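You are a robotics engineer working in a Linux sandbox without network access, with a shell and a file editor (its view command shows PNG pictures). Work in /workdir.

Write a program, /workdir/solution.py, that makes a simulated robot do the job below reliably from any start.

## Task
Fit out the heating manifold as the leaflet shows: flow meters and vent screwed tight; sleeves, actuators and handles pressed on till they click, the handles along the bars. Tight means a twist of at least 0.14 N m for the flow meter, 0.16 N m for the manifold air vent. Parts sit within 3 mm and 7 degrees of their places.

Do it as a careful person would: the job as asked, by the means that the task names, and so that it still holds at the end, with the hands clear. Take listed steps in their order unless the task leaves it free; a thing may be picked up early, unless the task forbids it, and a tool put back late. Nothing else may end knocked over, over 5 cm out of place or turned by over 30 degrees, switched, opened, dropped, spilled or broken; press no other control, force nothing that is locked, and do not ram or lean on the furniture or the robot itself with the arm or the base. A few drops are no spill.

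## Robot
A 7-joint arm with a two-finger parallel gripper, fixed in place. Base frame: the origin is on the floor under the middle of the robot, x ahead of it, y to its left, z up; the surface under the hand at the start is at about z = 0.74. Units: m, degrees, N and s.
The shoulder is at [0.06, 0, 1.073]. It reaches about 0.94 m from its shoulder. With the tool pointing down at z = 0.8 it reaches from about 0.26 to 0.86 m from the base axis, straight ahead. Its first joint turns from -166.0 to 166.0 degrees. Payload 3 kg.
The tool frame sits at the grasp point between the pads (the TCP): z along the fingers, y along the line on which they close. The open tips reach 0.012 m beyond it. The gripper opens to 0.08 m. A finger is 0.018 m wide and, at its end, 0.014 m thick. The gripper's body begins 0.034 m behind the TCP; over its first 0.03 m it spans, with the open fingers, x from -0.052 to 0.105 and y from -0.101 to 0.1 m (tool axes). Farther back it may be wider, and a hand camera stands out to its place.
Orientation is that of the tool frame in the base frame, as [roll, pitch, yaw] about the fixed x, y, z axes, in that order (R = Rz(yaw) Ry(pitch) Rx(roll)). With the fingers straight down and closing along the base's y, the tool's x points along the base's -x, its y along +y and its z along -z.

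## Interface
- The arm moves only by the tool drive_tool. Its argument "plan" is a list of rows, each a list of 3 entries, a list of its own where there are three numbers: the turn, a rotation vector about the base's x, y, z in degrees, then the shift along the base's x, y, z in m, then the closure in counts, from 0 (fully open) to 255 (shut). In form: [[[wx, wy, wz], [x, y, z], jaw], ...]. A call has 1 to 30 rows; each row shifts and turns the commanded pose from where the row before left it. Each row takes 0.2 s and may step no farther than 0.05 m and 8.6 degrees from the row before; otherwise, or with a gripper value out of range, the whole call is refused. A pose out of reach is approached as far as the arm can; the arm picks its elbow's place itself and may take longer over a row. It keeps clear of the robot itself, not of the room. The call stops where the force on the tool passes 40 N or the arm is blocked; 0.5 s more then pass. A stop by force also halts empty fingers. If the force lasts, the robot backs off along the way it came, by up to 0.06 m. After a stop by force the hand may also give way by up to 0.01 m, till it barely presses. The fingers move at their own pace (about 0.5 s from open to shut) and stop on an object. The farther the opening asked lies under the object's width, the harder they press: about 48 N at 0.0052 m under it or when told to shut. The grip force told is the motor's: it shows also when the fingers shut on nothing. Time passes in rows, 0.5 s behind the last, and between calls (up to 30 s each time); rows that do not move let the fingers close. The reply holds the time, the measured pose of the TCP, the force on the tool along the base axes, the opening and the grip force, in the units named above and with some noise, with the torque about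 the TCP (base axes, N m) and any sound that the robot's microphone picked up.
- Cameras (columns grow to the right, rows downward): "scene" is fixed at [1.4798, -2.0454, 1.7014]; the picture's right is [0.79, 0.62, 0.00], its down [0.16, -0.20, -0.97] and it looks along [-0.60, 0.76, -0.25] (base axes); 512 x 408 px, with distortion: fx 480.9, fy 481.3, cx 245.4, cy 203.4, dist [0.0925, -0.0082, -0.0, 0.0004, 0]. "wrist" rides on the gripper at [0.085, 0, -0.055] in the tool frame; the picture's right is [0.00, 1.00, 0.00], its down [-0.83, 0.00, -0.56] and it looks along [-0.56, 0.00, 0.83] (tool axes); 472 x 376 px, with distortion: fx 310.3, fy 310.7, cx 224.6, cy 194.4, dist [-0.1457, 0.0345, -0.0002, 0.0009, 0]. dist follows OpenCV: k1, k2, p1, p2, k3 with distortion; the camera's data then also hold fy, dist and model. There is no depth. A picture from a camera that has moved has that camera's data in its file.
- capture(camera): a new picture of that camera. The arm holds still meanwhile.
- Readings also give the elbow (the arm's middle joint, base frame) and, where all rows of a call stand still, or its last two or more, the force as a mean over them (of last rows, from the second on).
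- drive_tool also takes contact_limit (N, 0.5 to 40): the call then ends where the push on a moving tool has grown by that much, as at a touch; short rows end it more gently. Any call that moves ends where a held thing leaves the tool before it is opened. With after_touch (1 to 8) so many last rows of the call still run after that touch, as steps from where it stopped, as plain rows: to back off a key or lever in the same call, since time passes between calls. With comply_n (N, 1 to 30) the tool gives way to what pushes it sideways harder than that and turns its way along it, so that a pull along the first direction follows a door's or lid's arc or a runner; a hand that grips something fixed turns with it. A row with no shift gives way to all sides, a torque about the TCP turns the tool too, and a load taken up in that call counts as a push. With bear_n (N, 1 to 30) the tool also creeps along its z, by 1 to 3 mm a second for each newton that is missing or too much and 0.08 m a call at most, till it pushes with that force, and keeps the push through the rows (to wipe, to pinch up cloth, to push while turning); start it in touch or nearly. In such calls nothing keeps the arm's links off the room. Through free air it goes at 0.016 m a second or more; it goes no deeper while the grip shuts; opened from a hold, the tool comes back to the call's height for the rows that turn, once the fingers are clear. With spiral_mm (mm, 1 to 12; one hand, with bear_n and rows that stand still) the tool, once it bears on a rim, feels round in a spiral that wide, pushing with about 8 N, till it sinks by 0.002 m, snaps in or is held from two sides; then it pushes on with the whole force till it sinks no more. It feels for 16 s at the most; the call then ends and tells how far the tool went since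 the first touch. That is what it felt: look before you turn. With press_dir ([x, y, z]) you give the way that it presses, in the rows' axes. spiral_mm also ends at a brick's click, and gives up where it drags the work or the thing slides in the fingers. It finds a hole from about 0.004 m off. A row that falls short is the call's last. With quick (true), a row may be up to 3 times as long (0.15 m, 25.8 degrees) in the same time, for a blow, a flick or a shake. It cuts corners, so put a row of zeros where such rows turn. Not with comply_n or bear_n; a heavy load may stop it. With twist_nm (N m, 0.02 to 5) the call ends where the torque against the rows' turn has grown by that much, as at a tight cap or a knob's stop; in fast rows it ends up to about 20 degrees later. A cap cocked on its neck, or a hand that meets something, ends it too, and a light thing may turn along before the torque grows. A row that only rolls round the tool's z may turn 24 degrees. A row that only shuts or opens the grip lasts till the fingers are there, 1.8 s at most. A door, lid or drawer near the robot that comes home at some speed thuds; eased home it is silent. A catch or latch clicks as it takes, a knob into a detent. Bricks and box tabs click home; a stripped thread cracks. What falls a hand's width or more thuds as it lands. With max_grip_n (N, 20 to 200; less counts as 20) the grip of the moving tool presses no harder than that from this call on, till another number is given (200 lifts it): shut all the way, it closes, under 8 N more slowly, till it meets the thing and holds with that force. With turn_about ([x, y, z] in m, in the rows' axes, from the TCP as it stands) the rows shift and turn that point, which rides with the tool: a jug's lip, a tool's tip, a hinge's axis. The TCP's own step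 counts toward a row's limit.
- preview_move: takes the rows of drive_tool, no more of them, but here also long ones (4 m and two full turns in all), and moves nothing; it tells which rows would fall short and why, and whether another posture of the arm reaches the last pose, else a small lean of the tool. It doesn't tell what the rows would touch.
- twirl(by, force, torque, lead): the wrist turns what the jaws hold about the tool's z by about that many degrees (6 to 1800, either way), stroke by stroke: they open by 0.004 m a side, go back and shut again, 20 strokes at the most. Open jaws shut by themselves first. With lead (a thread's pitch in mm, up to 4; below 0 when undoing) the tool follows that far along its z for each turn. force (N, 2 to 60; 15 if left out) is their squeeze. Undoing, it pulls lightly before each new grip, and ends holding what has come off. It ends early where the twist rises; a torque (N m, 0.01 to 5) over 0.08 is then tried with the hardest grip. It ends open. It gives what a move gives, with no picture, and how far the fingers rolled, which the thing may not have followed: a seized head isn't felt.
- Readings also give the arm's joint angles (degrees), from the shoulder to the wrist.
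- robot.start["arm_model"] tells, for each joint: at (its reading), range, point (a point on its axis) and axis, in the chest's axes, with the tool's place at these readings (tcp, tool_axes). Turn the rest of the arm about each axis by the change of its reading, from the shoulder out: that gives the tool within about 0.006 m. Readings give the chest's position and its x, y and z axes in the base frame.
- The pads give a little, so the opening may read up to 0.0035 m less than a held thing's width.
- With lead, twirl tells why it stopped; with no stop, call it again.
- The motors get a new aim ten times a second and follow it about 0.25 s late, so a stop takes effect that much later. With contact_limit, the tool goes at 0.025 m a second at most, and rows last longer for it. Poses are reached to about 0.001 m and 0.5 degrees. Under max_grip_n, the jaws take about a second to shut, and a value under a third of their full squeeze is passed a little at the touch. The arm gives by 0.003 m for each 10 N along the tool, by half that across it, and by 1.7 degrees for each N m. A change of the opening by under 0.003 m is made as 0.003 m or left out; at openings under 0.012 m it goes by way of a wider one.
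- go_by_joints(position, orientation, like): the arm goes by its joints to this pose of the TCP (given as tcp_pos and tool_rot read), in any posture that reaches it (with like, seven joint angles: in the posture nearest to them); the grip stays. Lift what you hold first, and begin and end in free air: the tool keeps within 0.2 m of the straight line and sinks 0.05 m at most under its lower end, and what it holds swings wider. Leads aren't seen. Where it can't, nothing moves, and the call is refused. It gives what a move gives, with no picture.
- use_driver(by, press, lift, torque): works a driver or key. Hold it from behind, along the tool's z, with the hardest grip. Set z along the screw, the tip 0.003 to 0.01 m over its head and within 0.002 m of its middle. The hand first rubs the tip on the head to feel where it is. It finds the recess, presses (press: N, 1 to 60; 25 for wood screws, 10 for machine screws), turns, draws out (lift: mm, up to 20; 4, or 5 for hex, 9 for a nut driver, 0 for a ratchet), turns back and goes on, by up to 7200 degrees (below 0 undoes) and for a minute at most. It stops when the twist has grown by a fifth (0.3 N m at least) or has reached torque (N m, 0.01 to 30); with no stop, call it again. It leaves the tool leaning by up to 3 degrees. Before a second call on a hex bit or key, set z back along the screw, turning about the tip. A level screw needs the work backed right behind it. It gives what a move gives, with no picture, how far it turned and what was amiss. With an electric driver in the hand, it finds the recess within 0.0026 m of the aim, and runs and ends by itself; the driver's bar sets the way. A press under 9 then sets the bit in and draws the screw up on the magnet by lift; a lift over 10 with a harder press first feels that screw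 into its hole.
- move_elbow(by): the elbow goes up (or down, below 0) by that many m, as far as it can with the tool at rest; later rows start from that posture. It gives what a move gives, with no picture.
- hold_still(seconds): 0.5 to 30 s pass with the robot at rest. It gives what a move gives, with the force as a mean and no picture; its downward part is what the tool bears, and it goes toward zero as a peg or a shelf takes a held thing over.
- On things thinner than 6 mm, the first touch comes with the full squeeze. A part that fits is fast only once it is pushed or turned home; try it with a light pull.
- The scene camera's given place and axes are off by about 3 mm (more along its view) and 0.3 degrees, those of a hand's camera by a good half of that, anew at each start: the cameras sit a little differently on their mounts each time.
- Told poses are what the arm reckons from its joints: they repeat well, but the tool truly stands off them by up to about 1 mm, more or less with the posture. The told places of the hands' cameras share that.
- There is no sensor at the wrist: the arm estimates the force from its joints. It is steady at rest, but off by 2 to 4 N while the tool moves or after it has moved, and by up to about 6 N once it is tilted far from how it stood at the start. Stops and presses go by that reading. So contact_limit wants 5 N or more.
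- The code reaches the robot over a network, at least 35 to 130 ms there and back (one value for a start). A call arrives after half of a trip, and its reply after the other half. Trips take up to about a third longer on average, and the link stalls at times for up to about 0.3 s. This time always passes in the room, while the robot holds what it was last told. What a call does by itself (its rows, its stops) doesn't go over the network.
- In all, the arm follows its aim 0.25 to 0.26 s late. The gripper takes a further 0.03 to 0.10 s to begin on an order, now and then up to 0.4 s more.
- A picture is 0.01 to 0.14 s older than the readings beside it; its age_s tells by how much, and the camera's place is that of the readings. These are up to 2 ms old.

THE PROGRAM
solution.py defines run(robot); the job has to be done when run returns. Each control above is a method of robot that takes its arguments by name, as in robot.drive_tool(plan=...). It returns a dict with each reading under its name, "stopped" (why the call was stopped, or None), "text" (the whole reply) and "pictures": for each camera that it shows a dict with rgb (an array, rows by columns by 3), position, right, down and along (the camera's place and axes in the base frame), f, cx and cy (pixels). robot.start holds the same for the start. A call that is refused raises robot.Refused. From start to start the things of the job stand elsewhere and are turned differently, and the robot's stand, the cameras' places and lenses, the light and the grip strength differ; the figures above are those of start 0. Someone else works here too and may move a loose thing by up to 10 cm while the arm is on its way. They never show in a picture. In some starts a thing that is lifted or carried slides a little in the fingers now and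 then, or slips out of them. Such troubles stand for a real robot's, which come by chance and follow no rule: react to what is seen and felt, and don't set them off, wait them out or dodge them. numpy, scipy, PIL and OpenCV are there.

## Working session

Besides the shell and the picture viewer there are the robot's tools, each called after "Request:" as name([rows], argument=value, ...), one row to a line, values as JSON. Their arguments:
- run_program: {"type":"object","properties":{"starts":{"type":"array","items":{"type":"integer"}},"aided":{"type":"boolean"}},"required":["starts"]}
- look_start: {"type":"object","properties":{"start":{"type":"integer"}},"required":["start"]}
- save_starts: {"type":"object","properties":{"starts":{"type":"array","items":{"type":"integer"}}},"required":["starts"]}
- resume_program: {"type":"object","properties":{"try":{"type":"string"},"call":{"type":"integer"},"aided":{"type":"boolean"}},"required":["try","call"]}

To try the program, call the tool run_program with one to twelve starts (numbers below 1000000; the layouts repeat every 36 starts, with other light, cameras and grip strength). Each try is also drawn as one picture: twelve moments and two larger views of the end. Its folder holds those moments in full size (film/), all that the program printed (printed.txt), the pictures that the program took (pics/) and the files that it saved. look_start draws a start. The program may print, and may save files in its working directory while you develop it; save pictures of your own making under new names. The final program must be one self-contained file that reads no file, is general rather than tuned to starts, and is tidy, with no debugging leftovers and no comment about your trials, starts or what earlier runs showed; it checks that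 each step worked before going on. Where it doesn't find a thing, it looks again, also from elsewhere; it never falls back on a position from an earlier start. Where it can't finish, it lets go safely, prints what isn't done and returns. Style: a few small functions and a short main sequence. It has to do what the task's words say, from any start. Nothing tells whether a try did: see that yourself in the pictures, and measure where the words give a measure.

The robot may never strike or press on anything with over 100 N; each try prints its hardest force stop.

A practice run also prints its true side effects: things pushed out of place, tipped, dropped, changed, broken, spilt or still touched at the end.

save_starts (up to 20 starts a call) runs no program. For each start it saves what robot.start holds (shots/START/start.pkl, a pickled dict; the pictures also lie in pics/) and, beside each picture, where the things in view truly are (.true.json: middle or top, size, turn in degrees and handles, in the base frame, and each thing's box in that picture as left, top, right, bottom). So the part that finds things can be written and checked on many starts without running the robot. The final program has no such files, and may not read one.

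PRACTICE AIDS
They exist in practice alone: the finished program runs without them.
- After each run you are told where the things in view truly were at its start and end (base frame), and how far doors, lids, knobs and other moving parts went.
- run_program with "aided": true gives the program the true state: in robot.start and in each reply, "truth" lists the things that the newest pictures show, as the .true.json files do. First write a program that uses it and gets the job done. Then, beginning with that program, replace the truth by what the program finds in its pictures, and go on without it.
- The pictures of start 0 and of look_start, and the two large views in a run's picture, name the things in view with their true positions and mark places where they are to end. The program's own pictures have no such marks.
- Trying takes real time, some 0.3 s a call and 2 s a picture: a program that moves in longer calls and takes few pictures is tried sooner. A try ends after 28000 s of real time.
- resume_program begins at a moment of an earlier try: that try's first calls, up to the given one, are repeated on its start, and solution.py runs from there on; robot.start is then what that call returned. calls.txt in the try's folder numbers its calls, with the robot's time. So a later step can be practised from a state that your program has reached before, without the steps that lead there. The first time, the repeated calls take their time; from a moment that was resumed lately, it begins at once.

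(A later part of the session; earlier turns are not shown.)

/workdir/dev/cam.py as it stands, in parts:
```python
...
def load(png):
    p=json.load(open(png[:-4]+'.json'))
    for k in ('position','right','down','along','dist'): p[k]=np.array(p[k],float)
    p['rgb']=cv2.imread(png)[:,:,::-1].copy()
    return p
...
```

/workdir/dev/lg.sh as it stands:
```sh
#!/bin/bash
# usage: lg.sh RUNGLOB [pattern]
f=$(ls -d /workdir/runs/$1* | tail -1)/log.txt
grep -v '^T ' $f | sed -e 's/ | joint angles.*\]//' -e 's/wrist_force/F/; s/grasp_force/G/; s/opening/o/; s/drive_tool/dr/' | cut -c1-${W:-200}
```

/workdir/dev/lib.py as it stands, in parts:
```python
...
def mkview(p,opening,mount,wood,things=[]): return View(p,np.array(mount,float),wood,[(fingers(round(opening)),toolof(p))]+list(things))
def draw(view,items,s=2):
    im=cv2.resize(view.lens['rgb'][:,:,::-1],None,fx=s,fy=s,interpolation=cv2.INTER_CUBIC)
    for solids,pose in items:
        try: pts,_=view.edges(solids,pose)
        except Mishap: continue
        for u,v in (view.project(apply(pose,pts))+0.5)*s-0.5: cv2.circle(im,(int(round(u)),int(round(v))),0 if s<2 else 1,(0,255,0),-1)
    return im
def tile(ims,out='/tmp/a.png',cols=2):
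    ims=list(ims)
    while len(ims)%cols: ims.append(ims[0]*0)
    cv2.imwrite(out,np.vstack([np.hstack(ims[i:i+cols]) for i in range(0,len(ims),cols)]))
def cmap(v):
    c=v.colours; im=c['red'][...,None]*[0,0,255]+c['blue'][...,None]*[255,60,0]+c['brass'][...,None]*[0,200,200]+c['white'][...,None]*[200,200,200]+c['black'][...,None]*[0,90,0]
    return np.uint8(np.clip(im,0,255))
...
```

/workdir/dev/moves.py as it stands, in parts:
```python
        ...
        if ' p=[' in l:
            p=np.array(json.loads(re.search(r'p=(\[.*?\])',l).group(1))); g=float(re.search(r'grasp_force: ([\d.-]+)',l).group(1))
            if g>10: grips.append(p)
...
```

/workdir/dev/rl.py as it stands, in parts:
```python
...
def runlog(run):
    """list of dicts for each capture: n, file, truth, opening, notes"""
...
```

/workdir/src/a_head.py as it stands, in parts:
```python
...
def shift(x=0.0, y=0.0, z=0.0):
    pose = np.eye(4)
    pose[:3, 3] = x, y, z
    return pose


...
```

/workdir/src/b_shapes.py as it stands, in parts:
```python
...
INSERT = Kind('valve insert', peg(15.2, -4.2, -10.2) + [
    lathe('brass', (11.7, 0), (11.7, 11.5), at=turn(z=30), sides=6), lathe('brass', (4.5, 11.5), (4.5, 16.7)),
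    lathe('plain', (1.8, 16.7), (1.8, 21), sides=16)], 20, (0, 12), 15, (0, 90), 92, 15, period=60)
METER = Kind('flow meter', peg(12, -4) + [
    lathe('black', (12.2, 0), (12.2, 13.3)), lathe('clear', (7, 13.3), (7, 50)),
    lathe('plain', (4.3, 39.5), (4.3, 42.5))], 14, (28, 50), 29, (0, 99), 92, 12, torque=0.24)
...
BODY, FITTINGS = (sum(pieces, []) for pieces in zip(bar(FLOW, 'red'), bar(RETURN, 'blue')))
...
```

```bash
cd /workdir && sed -i 's|^f=.*|f=$(ls -d /workdir/runs/$1 /workdir/runs/$1* 2>/dev/null \| head -1)/log.txt; [ -d /workdir/runs/$1 ] \&\& f=/workdir/runs/$1/log.txt|' dev/lg.sh; W=170 dev/lg.sh 014_start1 | grep -B6 -m2 'MISHAP' | cut -c1-170; dev/lg.sh 014_start1 | grep 'on seat'; dev/lg.sh 014_start16 | grep 'on seat';  dev/lg.sh 014_start4 | grep -E 'on seat|gap|RETRY|twirl' | cut -c1-100 | tr '\n' ';'; cat dev/rl.py
```

```text
# on seat flow meter 0.55+0.49 0.55+0.51 0.53+0.51
# plan flow meter 30.40 <591.0 97.8 796.0 y90.0 l180> 0.00 26
196 dr {'plan': 16} t=603.0 p=[591.3, 98.2, 969.2] r=[179.9, -0.2, -89.9] F: [-1.0, -0.2, -0.4] | o: 0.045 | G: 0.0
197 dr {'plan': 3} t=604.1 p=[591.9, 97.4, 861.4] r=[-179.9, 0.3, -90.1] F: [-0.8, -0.6, 0.3] | o: 0.045 | G: 0.1
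198 capture
# identify flow meter 0:0.00 98:0.43 0:0.66 <590.5 99.4 758.0 y-72.9 l0.0> | err [0.5, -0.6, 0.0] yaw -74.0 tilt 0
# MISHAP the flow meter is not where it was seen
--
# identify actuator 0:0.65 90:0.82 179:0.71 <698.8 -244.5 760.5 y-0.0 l90> | err [-120.1, 8.5, -6.5] yaw -118.0 tilt 0
# plan flow meter 30.24 <591.2 97.9 796.0 y90.0 l180> 0.00 26
216 dr {'plan': 8} t=668.4 p=[590.9, 97.0, 969.4] r=[-179.9, -0.2, -90.2] F: [-0.4, 0.2, -0.9] | o: 0.045 | G: 0.0
217 dr {'plan': 3} t=669.6 p=[592.1, 98.3, 861.7] r=[179.9, 0.2, -90.1] F: [-0.3, -0.6, 0.4] | o: 0.045 | G: 0.2
218 capture
# identify flow meter 0:0.00 98:0.44 0:0.53 <590.6 99.4 758.0 y-73.2 l0.0> | err [0.6, -0.6, 0.0] yaw -74.0 tilt 0
# MISHAP the flow meter is not where it was seen
# on seat valve insert 0.53+0.25 0.55+0.26 0.55+0.25
# on seat valve insert 0.64+0.49 0.64+0.47 0.66+0.43
# on seat valve insert 0.65+0.55 0.66+0.50 0.66+0.45
# on seat valve insert 0.64+0.53 0.64+0.51 0.64+0.47
# on seat flow meter 0.66+0.55 0.67+0.61 0.65+0.56
# on seat flow meter 0.55+0.49 0.55+0.51 0.53+0.51
# on seat flow meter 0.10+0.25 0.10+0.27 0.04+0.18
# on seat flow meter 0.09+0.26 0.09+0.25 0.10+0.29
# on seat flow meter 0.08+0.27 0.08+0.26 0.08+0.21
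# on seat valve insert 0.41+0.30 0.45+0.30 0.56+0.31
# on seat valve insert 0.46+0.29 0.47+0.27 0.55+0.32
# on seat valve insert 0.58+0.55 0.57+0.54 0.56+0.48
# on seat valve insert 0.62+0.57 0.62+0.54 0.64+0.49
# on seat valve insert 0.45+0.27 0.53+0.31 0.52+0.26
# on seat valve insert 0.49+0.26 0.46+0.29 0.43+0.25
# on seat valve insert 0.52+0.27 0.54+0.27 0.55+0.28;# gap -0.19 [-0.05, 0.25, -0.19];# on seat valve insert 0.60+0.52 0.61+0.51 0.59+0.44;# gap -0.56 [-0.07, 0.51, -0.56];# on seat valve insert 0.60+0.51 0.60+0.50 0.58+0.43;# gap -0.07 [0.38, 0.28, -0.07];# on seat valve insert 0.62+0.50 0.61+0.48 0.61+0.42;# gap 4.68 [0.27, 0.44, 4.68];170 twirl {'by': 900, 'force': 20, 'torque': 0.24, 'lead': 1.5} t=456.9 p=[543.9, 280.9, 862.5] r=[-;# twirl None <543.9 280.9 862.5 y-45.6 l179>;172 twirl {'by': 900, 'force': 20, 'torque': 0.24, 'lead': 1.5} t=482.8 p=[544.3, 280.8, 862.5] r=[-;# twirl the twist at the wrist rose to the torque asked for <544.3 280.8 862.5 y-30.3 l179>;# on seat flow meter 0.47+0.51 0.48+0.49 0.45+0.49;# gap 4.69 [0.3, 0.56, 4.69];196 twirl {'by': 900, 'force': 20, 'torque': 0.24, 'lead': 1.5} t=566.2 p=[504.4, 320.3, 862.2] r=[-;# twirl None <504.4 320.3 862.2 y-45.4 l179>;199 twirl {'by': 900, 'force': 20, 'torque': 0.24, 'lead': 1.5} t=589.3 p=[504.7, 319.7, 862.3] r=[-;# twirl the force on the tool passed its limit at 40 N (the readings are from after the stop); the c;203 twirl {'by': 900, 'force': 20, 'torque': 0.24, 'lead': 1.5} t=615.5 p=[507.2, 317.5, 864.5] r=[-;# twirl the force on the tool passed its limit at 40 N (the readings are from after the stop); the c;206 twirl {'by': 900, 'force': 20, 'torque': 0.24, 'lead': 1.5} t=685.8 p=[502.1, 322.3, 868.1] r=[-;# twirl the twist at the wrist rose to the torque asked for <502.1 322.3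 868.1 y-41.0 l179>;# on seat flow meter 0.49+0.38 0.46+0.47 0.44+0.46;# gap 4.78 [-0.02, 0.9, 4.78];227 twirl {'by': 900, 'force': 20, 'torque': 0.24, 'lead': 1.5} t=767.5 p=[465.3, 358.7, 862.1] r=[-;# twirl None <465.3 358.7 862.1 y-46.0 l179>;228 twirl {'by': 900, 'force': 20, 'torque': 0.24, 'lead': 1.5} t=802.1 p=[465.1, 359.2, 862.1] r=[1;# twirl the twist at the wrist rose to the torque asked for <465.1 359.2 862.1 y40.5 l179>;# on seat flow meter 0.37+0.46 0.35+0.47 0.34+0.46;# gap 4.41 [0.83, -0.05, 4.41];248 twirl {'by': 900, 'force': 20, 'torque': 0.26, 'lead': 1.5} t=885.0 p=[585.3, 240.7, 863.8] r=[-;# twirl None <585.3 240.7 863.8 y-46.1 l179>;252 twirl {'by': 900, 'force': 20, 'torque': 0.26, 'lead': 1.5} t=913.1 p=[584.2, 240.4, 863.0] r=[-;# twirl the twist at the wrist rose to the torque asked for <584.2 240.4 863.0 y14.5 l180>;# on seat air vent 0.75+0.53 0.74+0.48 0.71+0.35;# gap 0.95 [0.46, 0.2, 0.95];# on seat sleeve 0.69+0.65 0.67+0.64 0.66+0.51;# gap 1.06 [0.54, 0.32, 1.06];# on seat sleeve 0.68+0.63 0.66+0.60 0.64+0.48;# gap 1.35 [0.04, -0.1, 1.35];# on seat sleeve 0.67+0.64 0.66+0.60 0.64+0.49;# gap 1.27 [0.27, 0.2, 1.27];# on seat actuator 0.76+0.62 0.71+0.56 0.68+0.36;# gap 1.55 [0.03, 0.09, 1.55];# on seat actuator 0.74+0.64 0.71+0.60 0.67+0.39;# on seat actuator -0.03+0.14 -0.03+0.15 -0.04+0.15;# gap 1.41 [0.61, -0.17, 1.41];# on seat actuator 0.71+0.61 0.67+0.58 0.64+0.41;# gap -0.15 [-0.01, 0.09, -0.15];# on seat blue thermometer 0.78+0.75 0.76+0.73 0.72+0.69;# gap -0.71 [-0.07, 0.38, -0.71];# on seat red thermometer 0.82+0.74 0.78+0.73 0.75+0.69;# gap 2.15 [0.28, 0.83, 2.15];# on seat blue handle 0.80+0.64 0.77+0.60 0.75+0.58;# on seat red handle 0.01+0.26 0.04+0.26 0.03+0.26;# on seat red handle 0.03+0.21 0.03+0.22 0.01+0.29;# on seat red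 handle 0.02+0.23 0.03+0.22 0.03+0.23;# on seat red handle 0.02+0.25 0.01+0.27 0.01+0.28;from lib import *
import re,os
def runlog(run):
    """list of dicts for each capture: n, file, truth, opening, notes"""
    d=sorted(glob.glob(f'/workdir/runs/{run}*'))[-1]; fs=sorted(glob.glob(d+'/pics/*wrist.png'))[1:]; caps=[]; o=80; mount=[0]*6
    for l in open(d+'/log.txt'):
        m=re.search(r'opening: ([\d.]+)',l)
        if m: o=float(m.group(1))*1000
        if re.match(r'\d+ capture',l): caps.append(dict(n=int(l.split()[0]),file=fs[len(caps)] if len(caps)<len(fs) else None,opening=o,notes=[],truth=[]))
        elif l.startswith('T '): caps[-1]['truth']=json.loads(l[2:])
        elif l.startswith('# ') and caps:
            caps[-1]['notes'].append(l[2:].strip())
            if l.startswith('# measured'):
                mount=json.loads(l[l.index('['):]); m=re.search(r'<(\S+) (\S+) (\S+) y(\S+)',l); x,y,z,a=map(float,m.groups()); man=shift(x,y,z)@turn(z=a)
    return caps,mount,man,wood_tone(load(fs[0]))
```

```bash
cd /workdir/dev && sed -i "s|d=sorted(glob.glob(f'/workdir/runs/{run}\*'))\[-1\]|d=f'/workdir/runs/{run}'|" rl.py && cat > t.py <<'E'
from rl import *
caps,mount,man,wood=runlog('014_start1'); c=[c for c in caps if c['n']==198][0]
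v=mkview(load(c['file']),c['opening'],mount,wood,[(BODY,man),(FITTINGS,man)])
ims=[draw(v,[(METER.solids,shift(590,100,758))],1),cmap(v)]
caps,mount,man,wood=runlog('014_start16'); c=[c for c in caps if c['n']==161][0]
v=mkview(load(c['file']),c['opening'],mount,wood,[(BODY,man),(FITTINGS,man)])
ims+=[draw(v,[(INSERT.solids,shift(318,560,758))],1),cmap(v)]
tile(ims)
E
python3 t.py; cd ..; W=230 dev/lg.sh 014_start4 | sed -n '/^194 /,/^208 /p' | cut -c1-190
```

```text
194 dr {'plan': 1} t=514.4 p=[503.2, 320.2, 866.2] r=[179.9, 0.1, -44.9] F: [-0.9, 1.3, 0.0] | o: 0.025 | G: 0.1
195 dr {'plan': 1} t=515.2 p=[504.5, 319.4, 866.1] r=[179.9, 0.1, -44.9] F: [-1.4, 1.5, -0.4] | o: 0.025 | G: 0.1
196 twirl {'by': 900, 'force': 20, 'torque': 0.24, 'lead': 1.5} t=566.2 p=[504.4, 320.3, 862.2] r=[-179.2, 0.3, 134.6] F: [1.5, 1.3, 0.6] | mean force: [1.43, 1.23, 0.47] | o: 0.0242 | G: 0.
# twirl None <504.4 320.3 862.2 y-45.4 l179>
197 dr {'plan': 1} t=567.0 p=[504.4, 320.3, 862.2] r=[-179.2, 0.3, 134.6] F: [1.5, 1.3, 0.6] | o: 0.0242 | G: 0.0
198 dr {'plan': 1} t=567.8 p=[503.4, 320.1, 862.4] r=[-179.2, 0.3, 134.6] F: [2.1, 1.5, 0.9] | o: 0.0242 | G: 0.1
199 twirl {'by': 900, 'force': 20, 'torque': 0.24, 'lead': 1.5} t=589.3 p=[504.7, 319.7, 862.3] r=[-179.3, 0.6, 125.0] F: [0.6, -0.1, -0.2] | o: 0.014 | G: 48.4 | stopped: the force on the t
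# twirl the force on the tool passed its limit at 40 N (the readings are from after the stop); the commanded pose is now the measured one <504.7 319.7 862.3 y-55.0 l179>
200 dr {'plan': 1} t=590.7 p=[503.4, 319.6, 862.2] r=[-179.4, 0.6, 125.0] F: [0.9, 0.6, 0.0] | o: 0.025 | G: 0.0
201 dr {'plan': 1} t=591.5 p=[504.4, 319.9, 862.4] r=[-179.4, 0.6, 125.0] F: [0.7, 0.7, -0.1] | o: 0.025 | G: 0.1
202 dr {'plan': 1} t=592.5 p=[503.6, 320.2, 862.2] r=[-179.4, 0.6, 125.0] F: [0.6, 0.9, -0.1] | o: 0.025 | G: 0.0
203 twirl {'by': 900, 'force': 20, 'torque': 0.24, 'lead': 1.5} t=615.5 p=[507.2, 317.5, 864.5] r=[-179.3, -0.1, 136.7] F: [-0.3, -0.2, 1.0] | o: 0.016 | G: 11.5 | stopped: the force on the 
# twirl the force on the tool passed its limit at 40 N (the readings are from after the stop); the commanded pose is now the measured one <507.2 317.5 864.5 y-43.3 l179>
204 dr {'plan': 1} t=616.8 p=[503.3, 319.4, 864.7] r=[-179.3, -0.1, 136.7] F: [-0.2, -0.2, 0.9] | o: 0.0254 | G: 0.0
205 dr {'plan': 1} t=617.6 p=[504.1, 319.6, 864.6] r=[-179.3, -0.1, 136.7] F: [-0.7, -0.3, 0.9] | o: 0.0254 | G: 0.0
206 twirl {'by': 900, 'force': 20, 'torque': 0.24, 'lead': 1.5} t=685.8 p=[502.1, 322.3, 868.1] r=[-179.4, 0.0, 139.0] F: [0.7, 0.9, -0.6] | mean force: [0.58, 0.85, -0.69] | o: 0.023 | G: 0
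# twirl the twist at the wrist rose to the torque asked for <502.1 322.3 868.1 y-41.0 l179>
207 dr {'plan': 1} t=687.1 p=[502.2, 322.3, 893.3] r=[-179.4, 0.0, 139.0] F: [-0.4, 0.9, 0.0] | o: 0.0261 | G: 0.1
208 dr {'plan': 2} t=688.1 p=[501.8, 322.0, 938.5] r=[-179.5, 0.0, 139.1] F: [0.0, 1.0, -1.0] | o: 0.08 | G: 0.0
```

View /tmp/a.png

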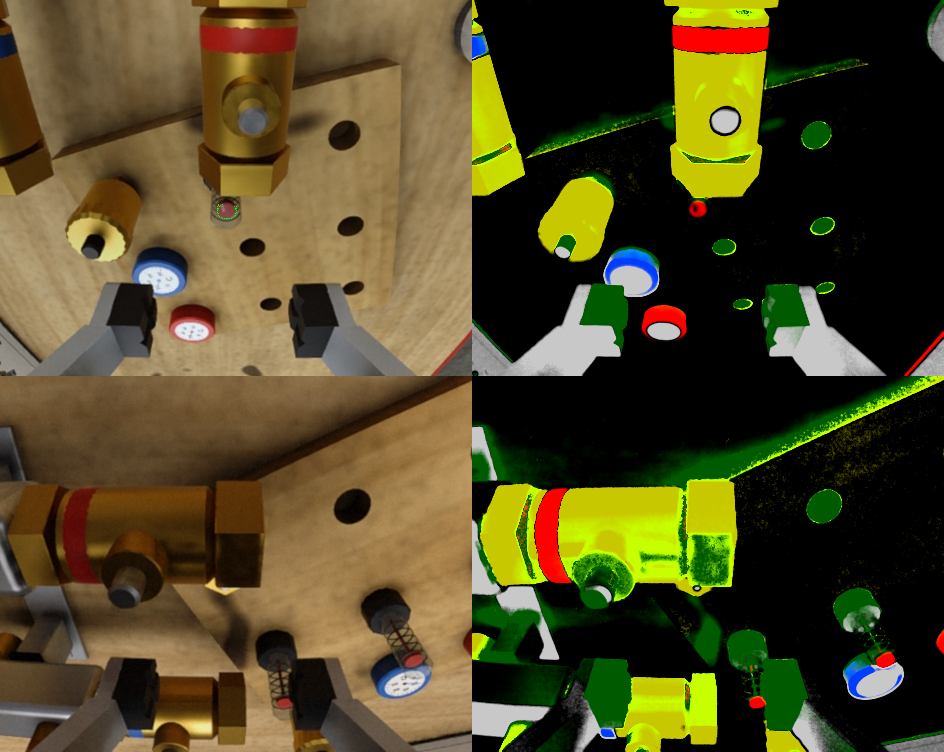

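```bash
cd /workdir && for r in 014_start0 014_start4 014_start1; do grep -E '^[0-9]+ twirl' runs/$r/log.txt | sed -e "s/{'by.*1.5}//; s/wrist_force.*mean force/F/; s/opening/o/; s/grasp_force/G/; s/ | joint angles[^|]*//; s/(the readings.*one//" | cut -c1-330; echo; done; grep -n -i 'twirl' runs/014_start4/calls.txt | head -3
```

```text
169 twirl  t=465.2 p=[543.0, 281.4, 861.8] r=[-179.4, 0.4, 134.4] F: [1.36, -0.2, -0.47] | o: 0.023 | G: 0.1| fingers rolled: 900.0 | strokes: 6
170 twirl  t=498.1 p=[543.9, 280.2, 862.3] r=[-179.9, 0.6, 123.1] F: [0.74, 0.57, -0.54] | o: 0.0236 | G: 0.0| fingers rolled: 200.0 | strokes: 4 | stopped: the twist at the wrist rose to the torque asked for
190 twirl  t=578.6 p=[504.6, 320.2, 862.8] r=[-179.6, -0.8, 134.0] F: [0.74, 0.12, 0.93] | o: 0.0236 | G: 0.1| fingers rolled: 900.0 | strokes: 6
194 twirl  t=610.8 p=[504.4, 321.0, 862.5] r=[179.4, -0.8, -126.2] wrist_force: [0.5, 0.8, 0.9] | o: 0.0138 | G: 48.0| stopped: the force on the tool passed its limit at 40 N  | fingers rolled: 259.0 | strokes: 3
196 twirl  t=654.2 p=[502.7, 320.4, 863.0] r=[-179.7, -0.8, -168.5] F: [0.06, 0.47, 0.52] | o: 0.043 | G: 0.1| fingers rolled: 257.0 | strokes: 5 | stopped: the twist at the wrist rose to the torque asked for
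218 twirl  t=734.3 p=[465.4, 359.3, 862.1] r=[-179.9, -0.3, 134.2] F: [1.47, 0.17, 0.83] | o: 0.023 | G: 0.0| fingers rolled: 900.0 | strokes: 6
219 twirl  t=769.8 p=[461.6, 361.4, 862.6] r=[179.9, -0.9, 154.4] F: [0.87, 0.75, 0.6] | o: 0.0239 | G: 0.1| fingers rolled: 362.0 | strokes: 4 | stopped: the twist at the wrist rose to the torque asked for
244 twirl  t=860.1 p=[584.1, 240.8, 863.5] r=[179.3, -0.4, 134.3] F: [0.74, -0.01, 0.45] | o: 0.0514 | G: 0.1| fingers rolled: 900.0 | strokes: 6
245 twirl  t=886.0 p=[584.0, 240.9, 862.8] r=[178.9, 0.5, -168.0] F: [1.43, 0.67, -0.23] | o: 0.0519 | G: 0.1| fingers rolled: 158.0 | strokes: 3 | stopped: the twist at the wrist rose to the torque asked for

170 twirl  t=456.9 p=[543.9, 280.9, 862.5] r=[-179.2, -0.1, 134.4] F: [-0.69, 0.02, -0.06] | o: 0.0226 | G: 0.1| fingers rolled: 900.0 | strokes: 6
172 twirl  t=482.8 p=[544.3, 280.8, 862.5] r=[-179.5, -0.1, 149.7] F: [-0.56, 1.55, -1.74] | o: 0.023 | G: 0.1| fingers rolled: 167.0 | strokes: 3 | stopped: the twist at the wrist rose to the torque asked for
196 twirl  t=566.2 p=[504.4, 320.3, 862.2] r=[-179.2, 0.3, 134.6] F: [1.43, 1.23, 0.47] | o: 0.0242 | G: 0.0| fingers rolled: 900.0 | strokes: 6
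199 twirl  t=589.3 p=[504.7, 319.7, 862.3] r=[-179.3, 0.6, 125.0] wrist_force: [0.6, -0.1, -0.2] | o: 0.014 | G: 48.4| stopped: the force on the tool passed its limit at 40 N  | fingers rolled: 200.0 | strokes: 2
203 twirl  t=615.5 p=[507.2, 317.5, 864.5] r=[-179.3, -0.1, 136.7] wrist_force: [-0.3, -0.2, 1.0] | o: 0.016 | G: 11.5| stopped: the force on the tool passed its limit at 40 N  | fingers rolled: 182.0 | strokes: 2
206 twirl  t=685.8 p=[502.1, 322.3, 868.1] r=[-179.4, 0.0, 139.0] F: [0.58, 0.85, -0.69] | o: 0.023 | G: 0.1| fingers rolled: 747.0 | strokes: 6 | stopped: the twist at the wrist rose to the torque asked for
227 twirl  t=767.5 p=[465.3, 358.7, 862.1] r=[-179.2, -0.1, 134.0] F: [0.6, 0.66, -0.34] | o: 0.0226 | G: 0.0| fingers rolled: 900.0 | strokes: 6
228 twirl  t=802.1 p=[465.1, 359.2, 862.1] r=[179.6, -1.1, -139.5] F: [-0.32, 0.97, -0.54] | o: 0.023 | G: 0.1| fingers rolled: 271.0 | strokes: 4 | stopped: the twist at the wrist rose to the torque asked for
248 twirl  t=885.0 p=[585.3, 240.7, 863.8] r=[-179.3, 0.0, 133.9] F: [0.07, 0.47, -0.67] | o: 0.0519 | G: 0.2| fingers rolled: 900.0 | strokes: 6
252 twirl  t=913.1 p=[584.2, 240.4, 863.0] r=[-179.7, -0.4, -165.5] F: [-0.73, 0.8, -0.1] | o: 0.0519 | G: 0.1| fingers rolled: 166.0 | strokes: 3 | stopped: the twist at the wrist rose to the torque asked for

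168 twirl  t=448.6 p=[583.0, -185.4, 864.8] r=[179.9, 0.6, 89.6] F: [0.6, 0.91, -0.35] | o: 0.0239 | G: 0.1| fingers rolled: 900.0 | strokes: 6
169 twirl  t=474.2 p=[583.2, -184.9, 864.5] r=[179.9, 0.5, 61.0] F: [0.22, -0.31, -0.16] | o: 0.0238 | G: 0.0| fingers rolled: 211.0 | strokes: 3 | stopped: the twist at the wrist rose to the torque asked for
191 twirl  t=555.1 p=[583.3, -130.5, 864.1] r=[-179.5, -0.3, 89.4] F: [0.14, 0.0, 0.03] | o: 0.0229 | G: 0.1| fingers rolled: 900.0 | strokes: 6
192 twirl  t=596.0 p=[583.0, -130.2, 864.0] r=[-179.9, -0.5, 160.7] F: [-0.72, -1.35, -0.54] | o: 0.0239 | G: 0.1| fingers rolled: 244.0 | strokes: 5 | stopped: the twist at the wrist rose to the torque asked for

170:170 456.9 s twirl
172:172 482.8 s twirl
196:196 566.2 s twirl
```

```bash
cd /workdir && for r in 014_start0 014_start1 014_start16 014_start4; do echo $r $(grep -c go_by_joints runs/$r/log.txt) $(grep -c capture runs/$r/log.txt); grep -E 'REFUSED|stopped' runs/$r/log.txt | grep -v 'changed by as much\|twirl\|MISHAP' | sed -e 's/ | joint angles[^|]*//' | cut -c1-260 | head -5; done; grep -B1 -A1 go_by_joints runs/014_start0/log.txt | grep -v '^T' | sed -e 's/wrist_force.*joint angles/J/' | cut -c1-330 | head -12; dev/lg.sh 014_start4 | grep -E '^# held' | cut -c1-130 | head -4
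```

```text
014_start0 21 73
014_start1 13 60
014_start16 9 55
55 drive_tool {'plan': 4} t=233.1 p=[785.3, 358.2, 970.3] r=[-180.0, -10.0, 24.7] wrist_force: [-1.3, -0.1, 1.3] | opening: 0.0 | grasp_force: 31.0| heard: thud | stopped in row 4: the held thing left the tool; the commanded pose is now the measured one
014_start4 48 194
364 drive_tool {'plan': 5} t=1095.1 p=[527.0, 206.8, 970.3] r=[179.9, 19.6, -105.1] wrist_force: [1.2, 1.0, -0.4] | opening: 0.0 | grasp_force: 36.3| heard: thud | stopped in row 5: the held thing left the tool; the commanded pose is now the measured one
1 drive_tool {'plan': 11} t=3.0 p=[507.5, 208.7, 1194.4] r=[179.8, -15.0, -155.0] J: [59.6, -2.6, -33.8, 100.6, -1.0, 96.6, 1.0]
2 go_by_joints {'position': [0.5074471684593396, 0.20864804127235975, 1.1937252280533763], 'orientation': [179.99999999999997, -14.999999999999996, -155.0], 'like': [24.999999999999996, -2.2050692845466187, 0.0, 100.75291580560896, -1.1523264447614993e-15, 96.4521534789247, 0.0]} t=5.0 p=[507.4, 208.5, 1193.9] r=[179.9, -15.1, -
3 drive_tool {'plan': 1} t=5.8 p=[507.4, 208.4, 1193.9] r=[179.9, -15.1, -155.0] J: [42.0, -2.3, -16.7, 100.7, -0.4, 96.5, 0.5]
--
23 drive_tool {'plan': 13} t=33.7 p=[230.1, 624.9, 1067.3] r=[-179.8, -34.0, -45.1] J: [72.3, 33.1, 15.6, 73.2, -33.4, 98.5, -45.7]
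24 go_by_joints {'position': [0.22948862332770523, 0.6250138287774377, 1.0667383974562537], 'orientation': [180.0, -34.19999999999998, -44.913431613779416], 'like': [83.30676296468903, 32.34882864376093, 0.0, 73.52210486233452, -26.360223282902545, 96.21812822286631, -49.47719207871779]} t=35.0 p=[229.5, 625.0, 1067.0] r=[180.0,
25 drive_tool {'plan': 1} t=35.8 p=[229.8, 624.9, 1066.4] r=[-179.8, -34.0, -45.0] J: [81.7, 32.1, 2.2, 73.9, -27.2, 96.1, -48.8]
--
27 drive_tool {'plan': 14} t=59.6 p=[654.9, 243.7, 1067.3] r=[179.6, -33.9, -44.7] J: [47.7, 13.5, -19.7, 107.3, -34.8, 55.2, -87.3]
28 go_by_joints {'position': [0.6543291273673115, 0.2438176245373672, 1.0667378181183056], 'orientation': [180.0, -34.19999999999998, -44.913431613779416], 'like': [29.574589134178044, 12.684767865543273, 0.0, 107.22888117813179, -40.16876815583901, 57.12845189061772, -83.93840642309254]} t=61.1 p=[654.7, 243.7, 1066.4] r=[-179.
29 drive_tool {'plan': 1} t=61.9 p=[654.6, 244.0, 1067.8] r=[179.6, -34.2, -44.7] J: [28.9, 12.8, 0.8, 106.9, -40.2, 57.7, -84.2]
--
# held 0.59 <356.4 278.6 810.3 y-59.4 l0.4> before 0.58 slid 0.99 lean 0.46 | err [-0.5, -0.4, 0.2] yaw -115.0 tilt 0
# held 0.55 <409.9 225.7 809.6 y-66.8 l0.4> before 0.55 slid 0.92 lean 0.59 | err [0.0, -0.4, 0.5] yaw -139.0 tilt 0
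# held 0.57 <615.1 354.5 888.0 y14.9 l0.5> before 0.24 slid 4.17 lean 0.57 | err [-0.9, 0.6, -0.1] yaw 75.0 tilt 0
# held 0.62 <616.6 354.0 892.3 y15.4 l0.5> before 0.61 slid 0.89 lean 0.80 | err [-0.4, -0.0, 0.2] yaw 75.0 tilt 0
```

```bash
cd /workdir && for r in 014_start0 014_start16; do W=120 dev/lg.sh $r | grep -E '^[0-9]+ (dr|tw|go)|^# (plan|MIS|meas|board)' | awk '/^#/{if(t)print t, $2,$3,$4; next}{for(i=1;i<=NF;i++) if($i ~ /^t=/) t=$i}' | uniq -f1 | tr '\n' ';'; echo; done; W=150 dev/lg.sh 014_start16 | grep -E '^# (identify actuator|plan actuator|held)' | cut -c1-150 | tail -22
```

```text
t=26.1 measured <540.6 357.2;t=35.8 board 0.60 <245.0;t=120.0 plan actuator 426.26;t=154.1 plan actuator 426.74;t=192.3 plan actuator 390.92;t=228.3 MISHAP the actuator;t=282.9 plan valve insert;t=385.5 plan flow meter;t=771.7 plan air vent;t=887.9 plan sleeve 4.98;t=892.5 plan sleeve 4.76;t=920.8 plan sleeve 6.90;t=925.2 plan sleeve 7.59;t=952.2 plan sleeve 8.03;t=959.5 plan sleeve 6.78;t=990.4 plan actuator 3.22;t=995.1 plan actuator 3.44;t=1022.4 plan actuator 3.05;t=1027.7 plan actuator 3.95;t=1056.6 plan actuator 8.59;t=1061.4 plan actuator 9.57;t=1093.4 plan blue thermometer;t=1120.8 plan red thermometer;t=1152.1 plan blue handle;t=1192.9 plan red handle;
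t=25.3 measured <470.0 426.3;t=31.7 board 0.13 <722.0;t=62.2 board 0.18 <241.5;t=86.9 board 0.16 <368.8;t=108.6 board 0.15 <587.8;t=127.1 board 0.15 <644.0;t=142.2 board 0.35 <271.6;t=169.7 plan actuator 387.08;t=205.0 plan actuator 387.62;t=233.1 MISHAP stopped in;t=406.4 plan actuator 383.46;t=441.9 plan actuator 383.82;t=485.9 plan valve insert;t=554.6 MISHAP the valve;t=707.8 plan valve insert;t=721.1 MISHAP the valve;t=874.6 plan valve insert;t=888.4 MISHAP the valve;
# held 0.54 <506.5 462.8 892.2 y75.5 l0.3> before 0.54 slid 0.48 lean 0.02 | err [0.5, -1.2, 0.1] yaw 75.0 tilt 0
# identify actuator 0:1.03 90:1.75 179:1.31 <801.4 522.0 760.5 y175.9 l90> | err [-0.1, -1.8, -0.5] yaw -5.0 tilt 90
# identify actuator 0:2.14 89:1.29 179:1.78 <813.8 235.3 740.1 y1.6 l0.0> | err [-0.2, -2.7, 0.1] yaw -25.0 tilt 0
# identify actuator 0:0.47 90:0.54 179:0.68 <546.7 367.7 794.0 y178.3 l180> | err [-252.3, -129.3, 6.1] yaw -5.0 tilt 90
# identify actuator 0:0.53 90:0.81 179:0.71 <357.4 62.3 760.5 y31.6 l90> | err [110.3, -317.7, -6.5] yaw -127.0 tilt 0
# identify actuator 0:0.63 90:0.23 179:0.41 <599.9 107.4 740.1 y-0.4 l0.0> | err [-214.1, -130.6, 0.1] yaw -25.0 tilt 0
# identify actuator 0:2.18 90:1.24 179:1.84 <233.9 401.7 740.1 y1.4 l0.0> | err [0.9, -1.3, 0.1] yaw -127.0 tilt 0
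# identify actuator 0:0.59 90:0.61 179:0.75 <527.0 370.5 794.0 y-173.0 l180> | err [294.0, -32.5, 0.1] yaw -127.0 tilt 0
# identify actuator 0:0.58 90:0.62 179:0.80 <415.7 481.5 794.0 y169.1 l180> | err [182.7, 78.5, 0.1] yaw -127.0 tilt 0
# identify actuator 0:0.64 90:1.23 179:0.84 <285.4 133.0 760.5 y50.1 l90> | err [31.5, -252.9, -6.5] yaw -127.0 tilt 0
# identify actuator 0:0.40 89:0.77 179:0.50 <76.4 287.0 760.5 y-5.3 l90> | err [-159.2, -142.8, -6.5] yaw -127.0 tilt 0
# identify actuator 0:1.00 90:1.77 179:1.34 <801.5 521.7 760.5 y178.6 l90> | err [-0.1, -2.2, -0.5] yaw -5.0 tilt 90
# identify actuator 0:2.11 89:1.29 179:1.71 <813.7 235.2 740.1 y1.0 l0.0> | err [-0.3, -2.8, 0.0] yaw -25.0 tilt 0
# identify actuator 0:0.47 90:0.85 179:0.69 <524.2 346.3 760.5 y-58.3 l90> | err [-254.9, -132.6, -0.5] yaw -5.0 tilt 90
# identify actuator 0:0.56 90:0.87 179:0.73 <358.2 62.3 760.5 y32.1 l90> | err [111.0, -317.8, -6.5] yaw -127.0 tilt 0
# identify actuator 0:0.66 90:0.24 179:0.41 <600.1 107.7 740.1 y-5.1 l0.0> | err [-213.9, -130.3, 0.0] yaw -25.0 tilt 0
# identify actuator 0:2.19 89:1.24 179:1.85 <233.6 401.8 740.1 y1.4 l0.0> | err [0.6, -1.2, 0.1] yaw -127.0 tilt 0
# identify actuator 0:0.53 90:0.94 179:0.74 <514.4 362.2 760.5 y-53.2 l90> | err [-266.6, -114.8, -0.5] yaw -5.0 tilt 90
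# identify actuator 0:0.55 89:0.97 179:0.73 <408.9 469.7 760.5 y117.7 l90> | err [195.9, 84.8, -6.5] yaw -127.0 tilt 0
# identify actuator 0:0.71 90:1.27 179:0.87 <284.6 133.5 760.5 y49.6 l90> | err [30.8, -252.4, -6.5] yaw -127.0 tilt 0
# identify actuator 0:0.20 89:1.04 179:0.25 <100.6 286.9 760.5 y-2.8 l90> | err [-134.0, -143.0, -6.5] yaw -127.0 tilt 0
# identify actuator 0:0.40 89:0.80 179:0.50 <56.3 287.1 760.5 y-6.8 l90> | err [-179.3, -142.7, -6.5] yaw -127.0 tilt 0
```

```bash
cd /workdir/dev && cat > t.py <<'E'
from lib import *
import re
for r in ('014_start0','014_start4','014_start1'):
    prev=None; out=[]; mx=[]
    for l in open(f'/workdir/runs/{r}/log.txt'):
        m=re.search(r'joint angles: (\[.*?\])',l)
        if not m: continue
        J=np.array(json.loads(m.group(1)))
        if 'go_by' in l:
            like=np.array(json.loads(re.search(r"'like': (\[.*?\])",l).group(1))); out.append('%d/%d/%d%s'%(prev[1],prev[2],prev[4]-like[4],'H' if pg>20 else ''))
        prev=J; pg=float(re.search(r'grasp_force: ([\d.]+)',l).group(1))
    print(r,' '.join(out))
E
python3 t.py
```

```text
014_start0 -2/-33/0 33/15/-7 13/-19/5 0/26/0 31/20/-9 54/14/-19 -9/-42/-5H 13/-22/5 -1/23/0 -1/30/0 24/19/-9H 0/16/0 11/15/-4 7/-17/3H 9/21/-5 6/15/-2H 21/18/-7 13/-28/7 24/22/-11H -3/-18/-1 8/23/-3H
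014_start4 14/15/-4 13/-15/3 -1/28/0 32/22/-10 -3/36/3 7/30/-4 24/-20/10H 1/29/0 1/31/-1 24/23/-11H 11/18/-4 9/-18/3H 6/-27/4H 9/15/-3H 34/21/-9 13/-20/4 0/26/0 32/21/-9 11/-24/4 34/29/-12 37/-22/15 24/25/-12H 12/-24/7 26/30/-15H 1/-16/0 0/18/0 14/18/-3 11/-27/5 34/29/-12 13/-22/5 0/26/0 31/20/-9 20/-15/4 15/20/-4 12/-27/5 33/29/-12 46/32/-21 9/-27/5 1/-17/0 -1/16/0 14/18/-3 12/-27/5 33/30/-12 13/-21/5 -1/26/0 31/21/-9 11/-25/4 34/29/-12
014_start1 -2/-27/0 24/18/-6 12/-21/4 9/-16/3 58/17/-21 -15/-42/-8H 6/-16/2 24/15/-5 12/-23/5 6/20/-3 3/-22/1 -8/26/2 -3/-16/0
```

```bash
cd /workdir/dev && cat > t.py <<'E'
from rl import *
caps,mount,man,wood=runlog('014_start16')
print([(c['n'],t['centre'][:2]) for c in caps for t in c['truth'] if 'actuator' in t['name'] and t['tilt']>50])
caps,mount,man,wood=runlog('014_start4')
print([(c['n'],t['centre'],t['tilt']) for c in caps for t in c['truth'] if 'red butt' in t['name'] and c['n']>350][:6])
print([n for c in caps for n in c['notes'] if 'identify red handle' in n and max(map(float,re.findall(r':(\d\.\d+)',n)))>1.25])
E
python3 t.py
```

```text
[(60, [0.799, 0.497]), (63, [0.799, 0.497]), (66, [0.799, 0.497]), (69, [0.799, 0.497]), (72, [0.799, 0.497]), (75, [0.799, 0.497]), (79, [0.799, 0.497]), (82, [0.799, 0.497]), (85, [0.799, 0.497]), (88, [0.799, 0.497]), (91, [0.799, 0.497]), (94, [0.799, 0.497]), (97, [0.799, 0.497]), (100, [0.799, 0.497]), (112, [0.799, 0.497]), (120, [0.799, 0.497]), (129, [0.799, 0.497]), (136, [0.799, 0.497]), (139, [0.799, 0.497]), (150, [0.799, 0.497]), (158, [0.799, 0.497]), (161, [0.799, 0.497]), (166, [0.799, 0.497]), (169, [0.799, 0.497]), (172, [0.799, 0.497]), (175, [0.799, 0.497]), (178, [0.799, 0.497]), (181, [0.799, 0.497]), (185, [0.799, 0.497]), (188, [0.799, 0.497]), (191, [0.799, 0.497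]), (196, [0.799, 0.497]), (199, [0.799, 0.497]), (202, [0.799, 0.497]), (205, [0.799, 0.497]), (209, [0.799, 0.497]), (212, [0.799, 0.497]), (216, [0.799, 0.497]), (219, [0.799, 0.497]), (222, [0.799, 0.497])]
[(355, [0.528, 0.209, 0.751], 0), (358, [0.528, 0.209, 0.751], 0), (377, [0.264, -0.857, 0.01], 90), (380, [0.264, -0.857, 0.01], 90), (386, [0.264, -0.857, 0.01], 90), (539, [0.264, -0.857, 0.01], 90)]Traceback (most recent call last):
  File "/workdir/dev/t.py", line 6, in <module>
    print([n for c in caps for n in c['notes'] if 'identify red handle' in n and max(map(float,re.findall(r':(\d\.\d+)',n)))>1.25])
                                                                                 ~~~^^^^^^^^^^^^^^^^^^^^^^^^^^^^^^^^^^^^^^^^
ValueError: max() iterable argument is empty
```

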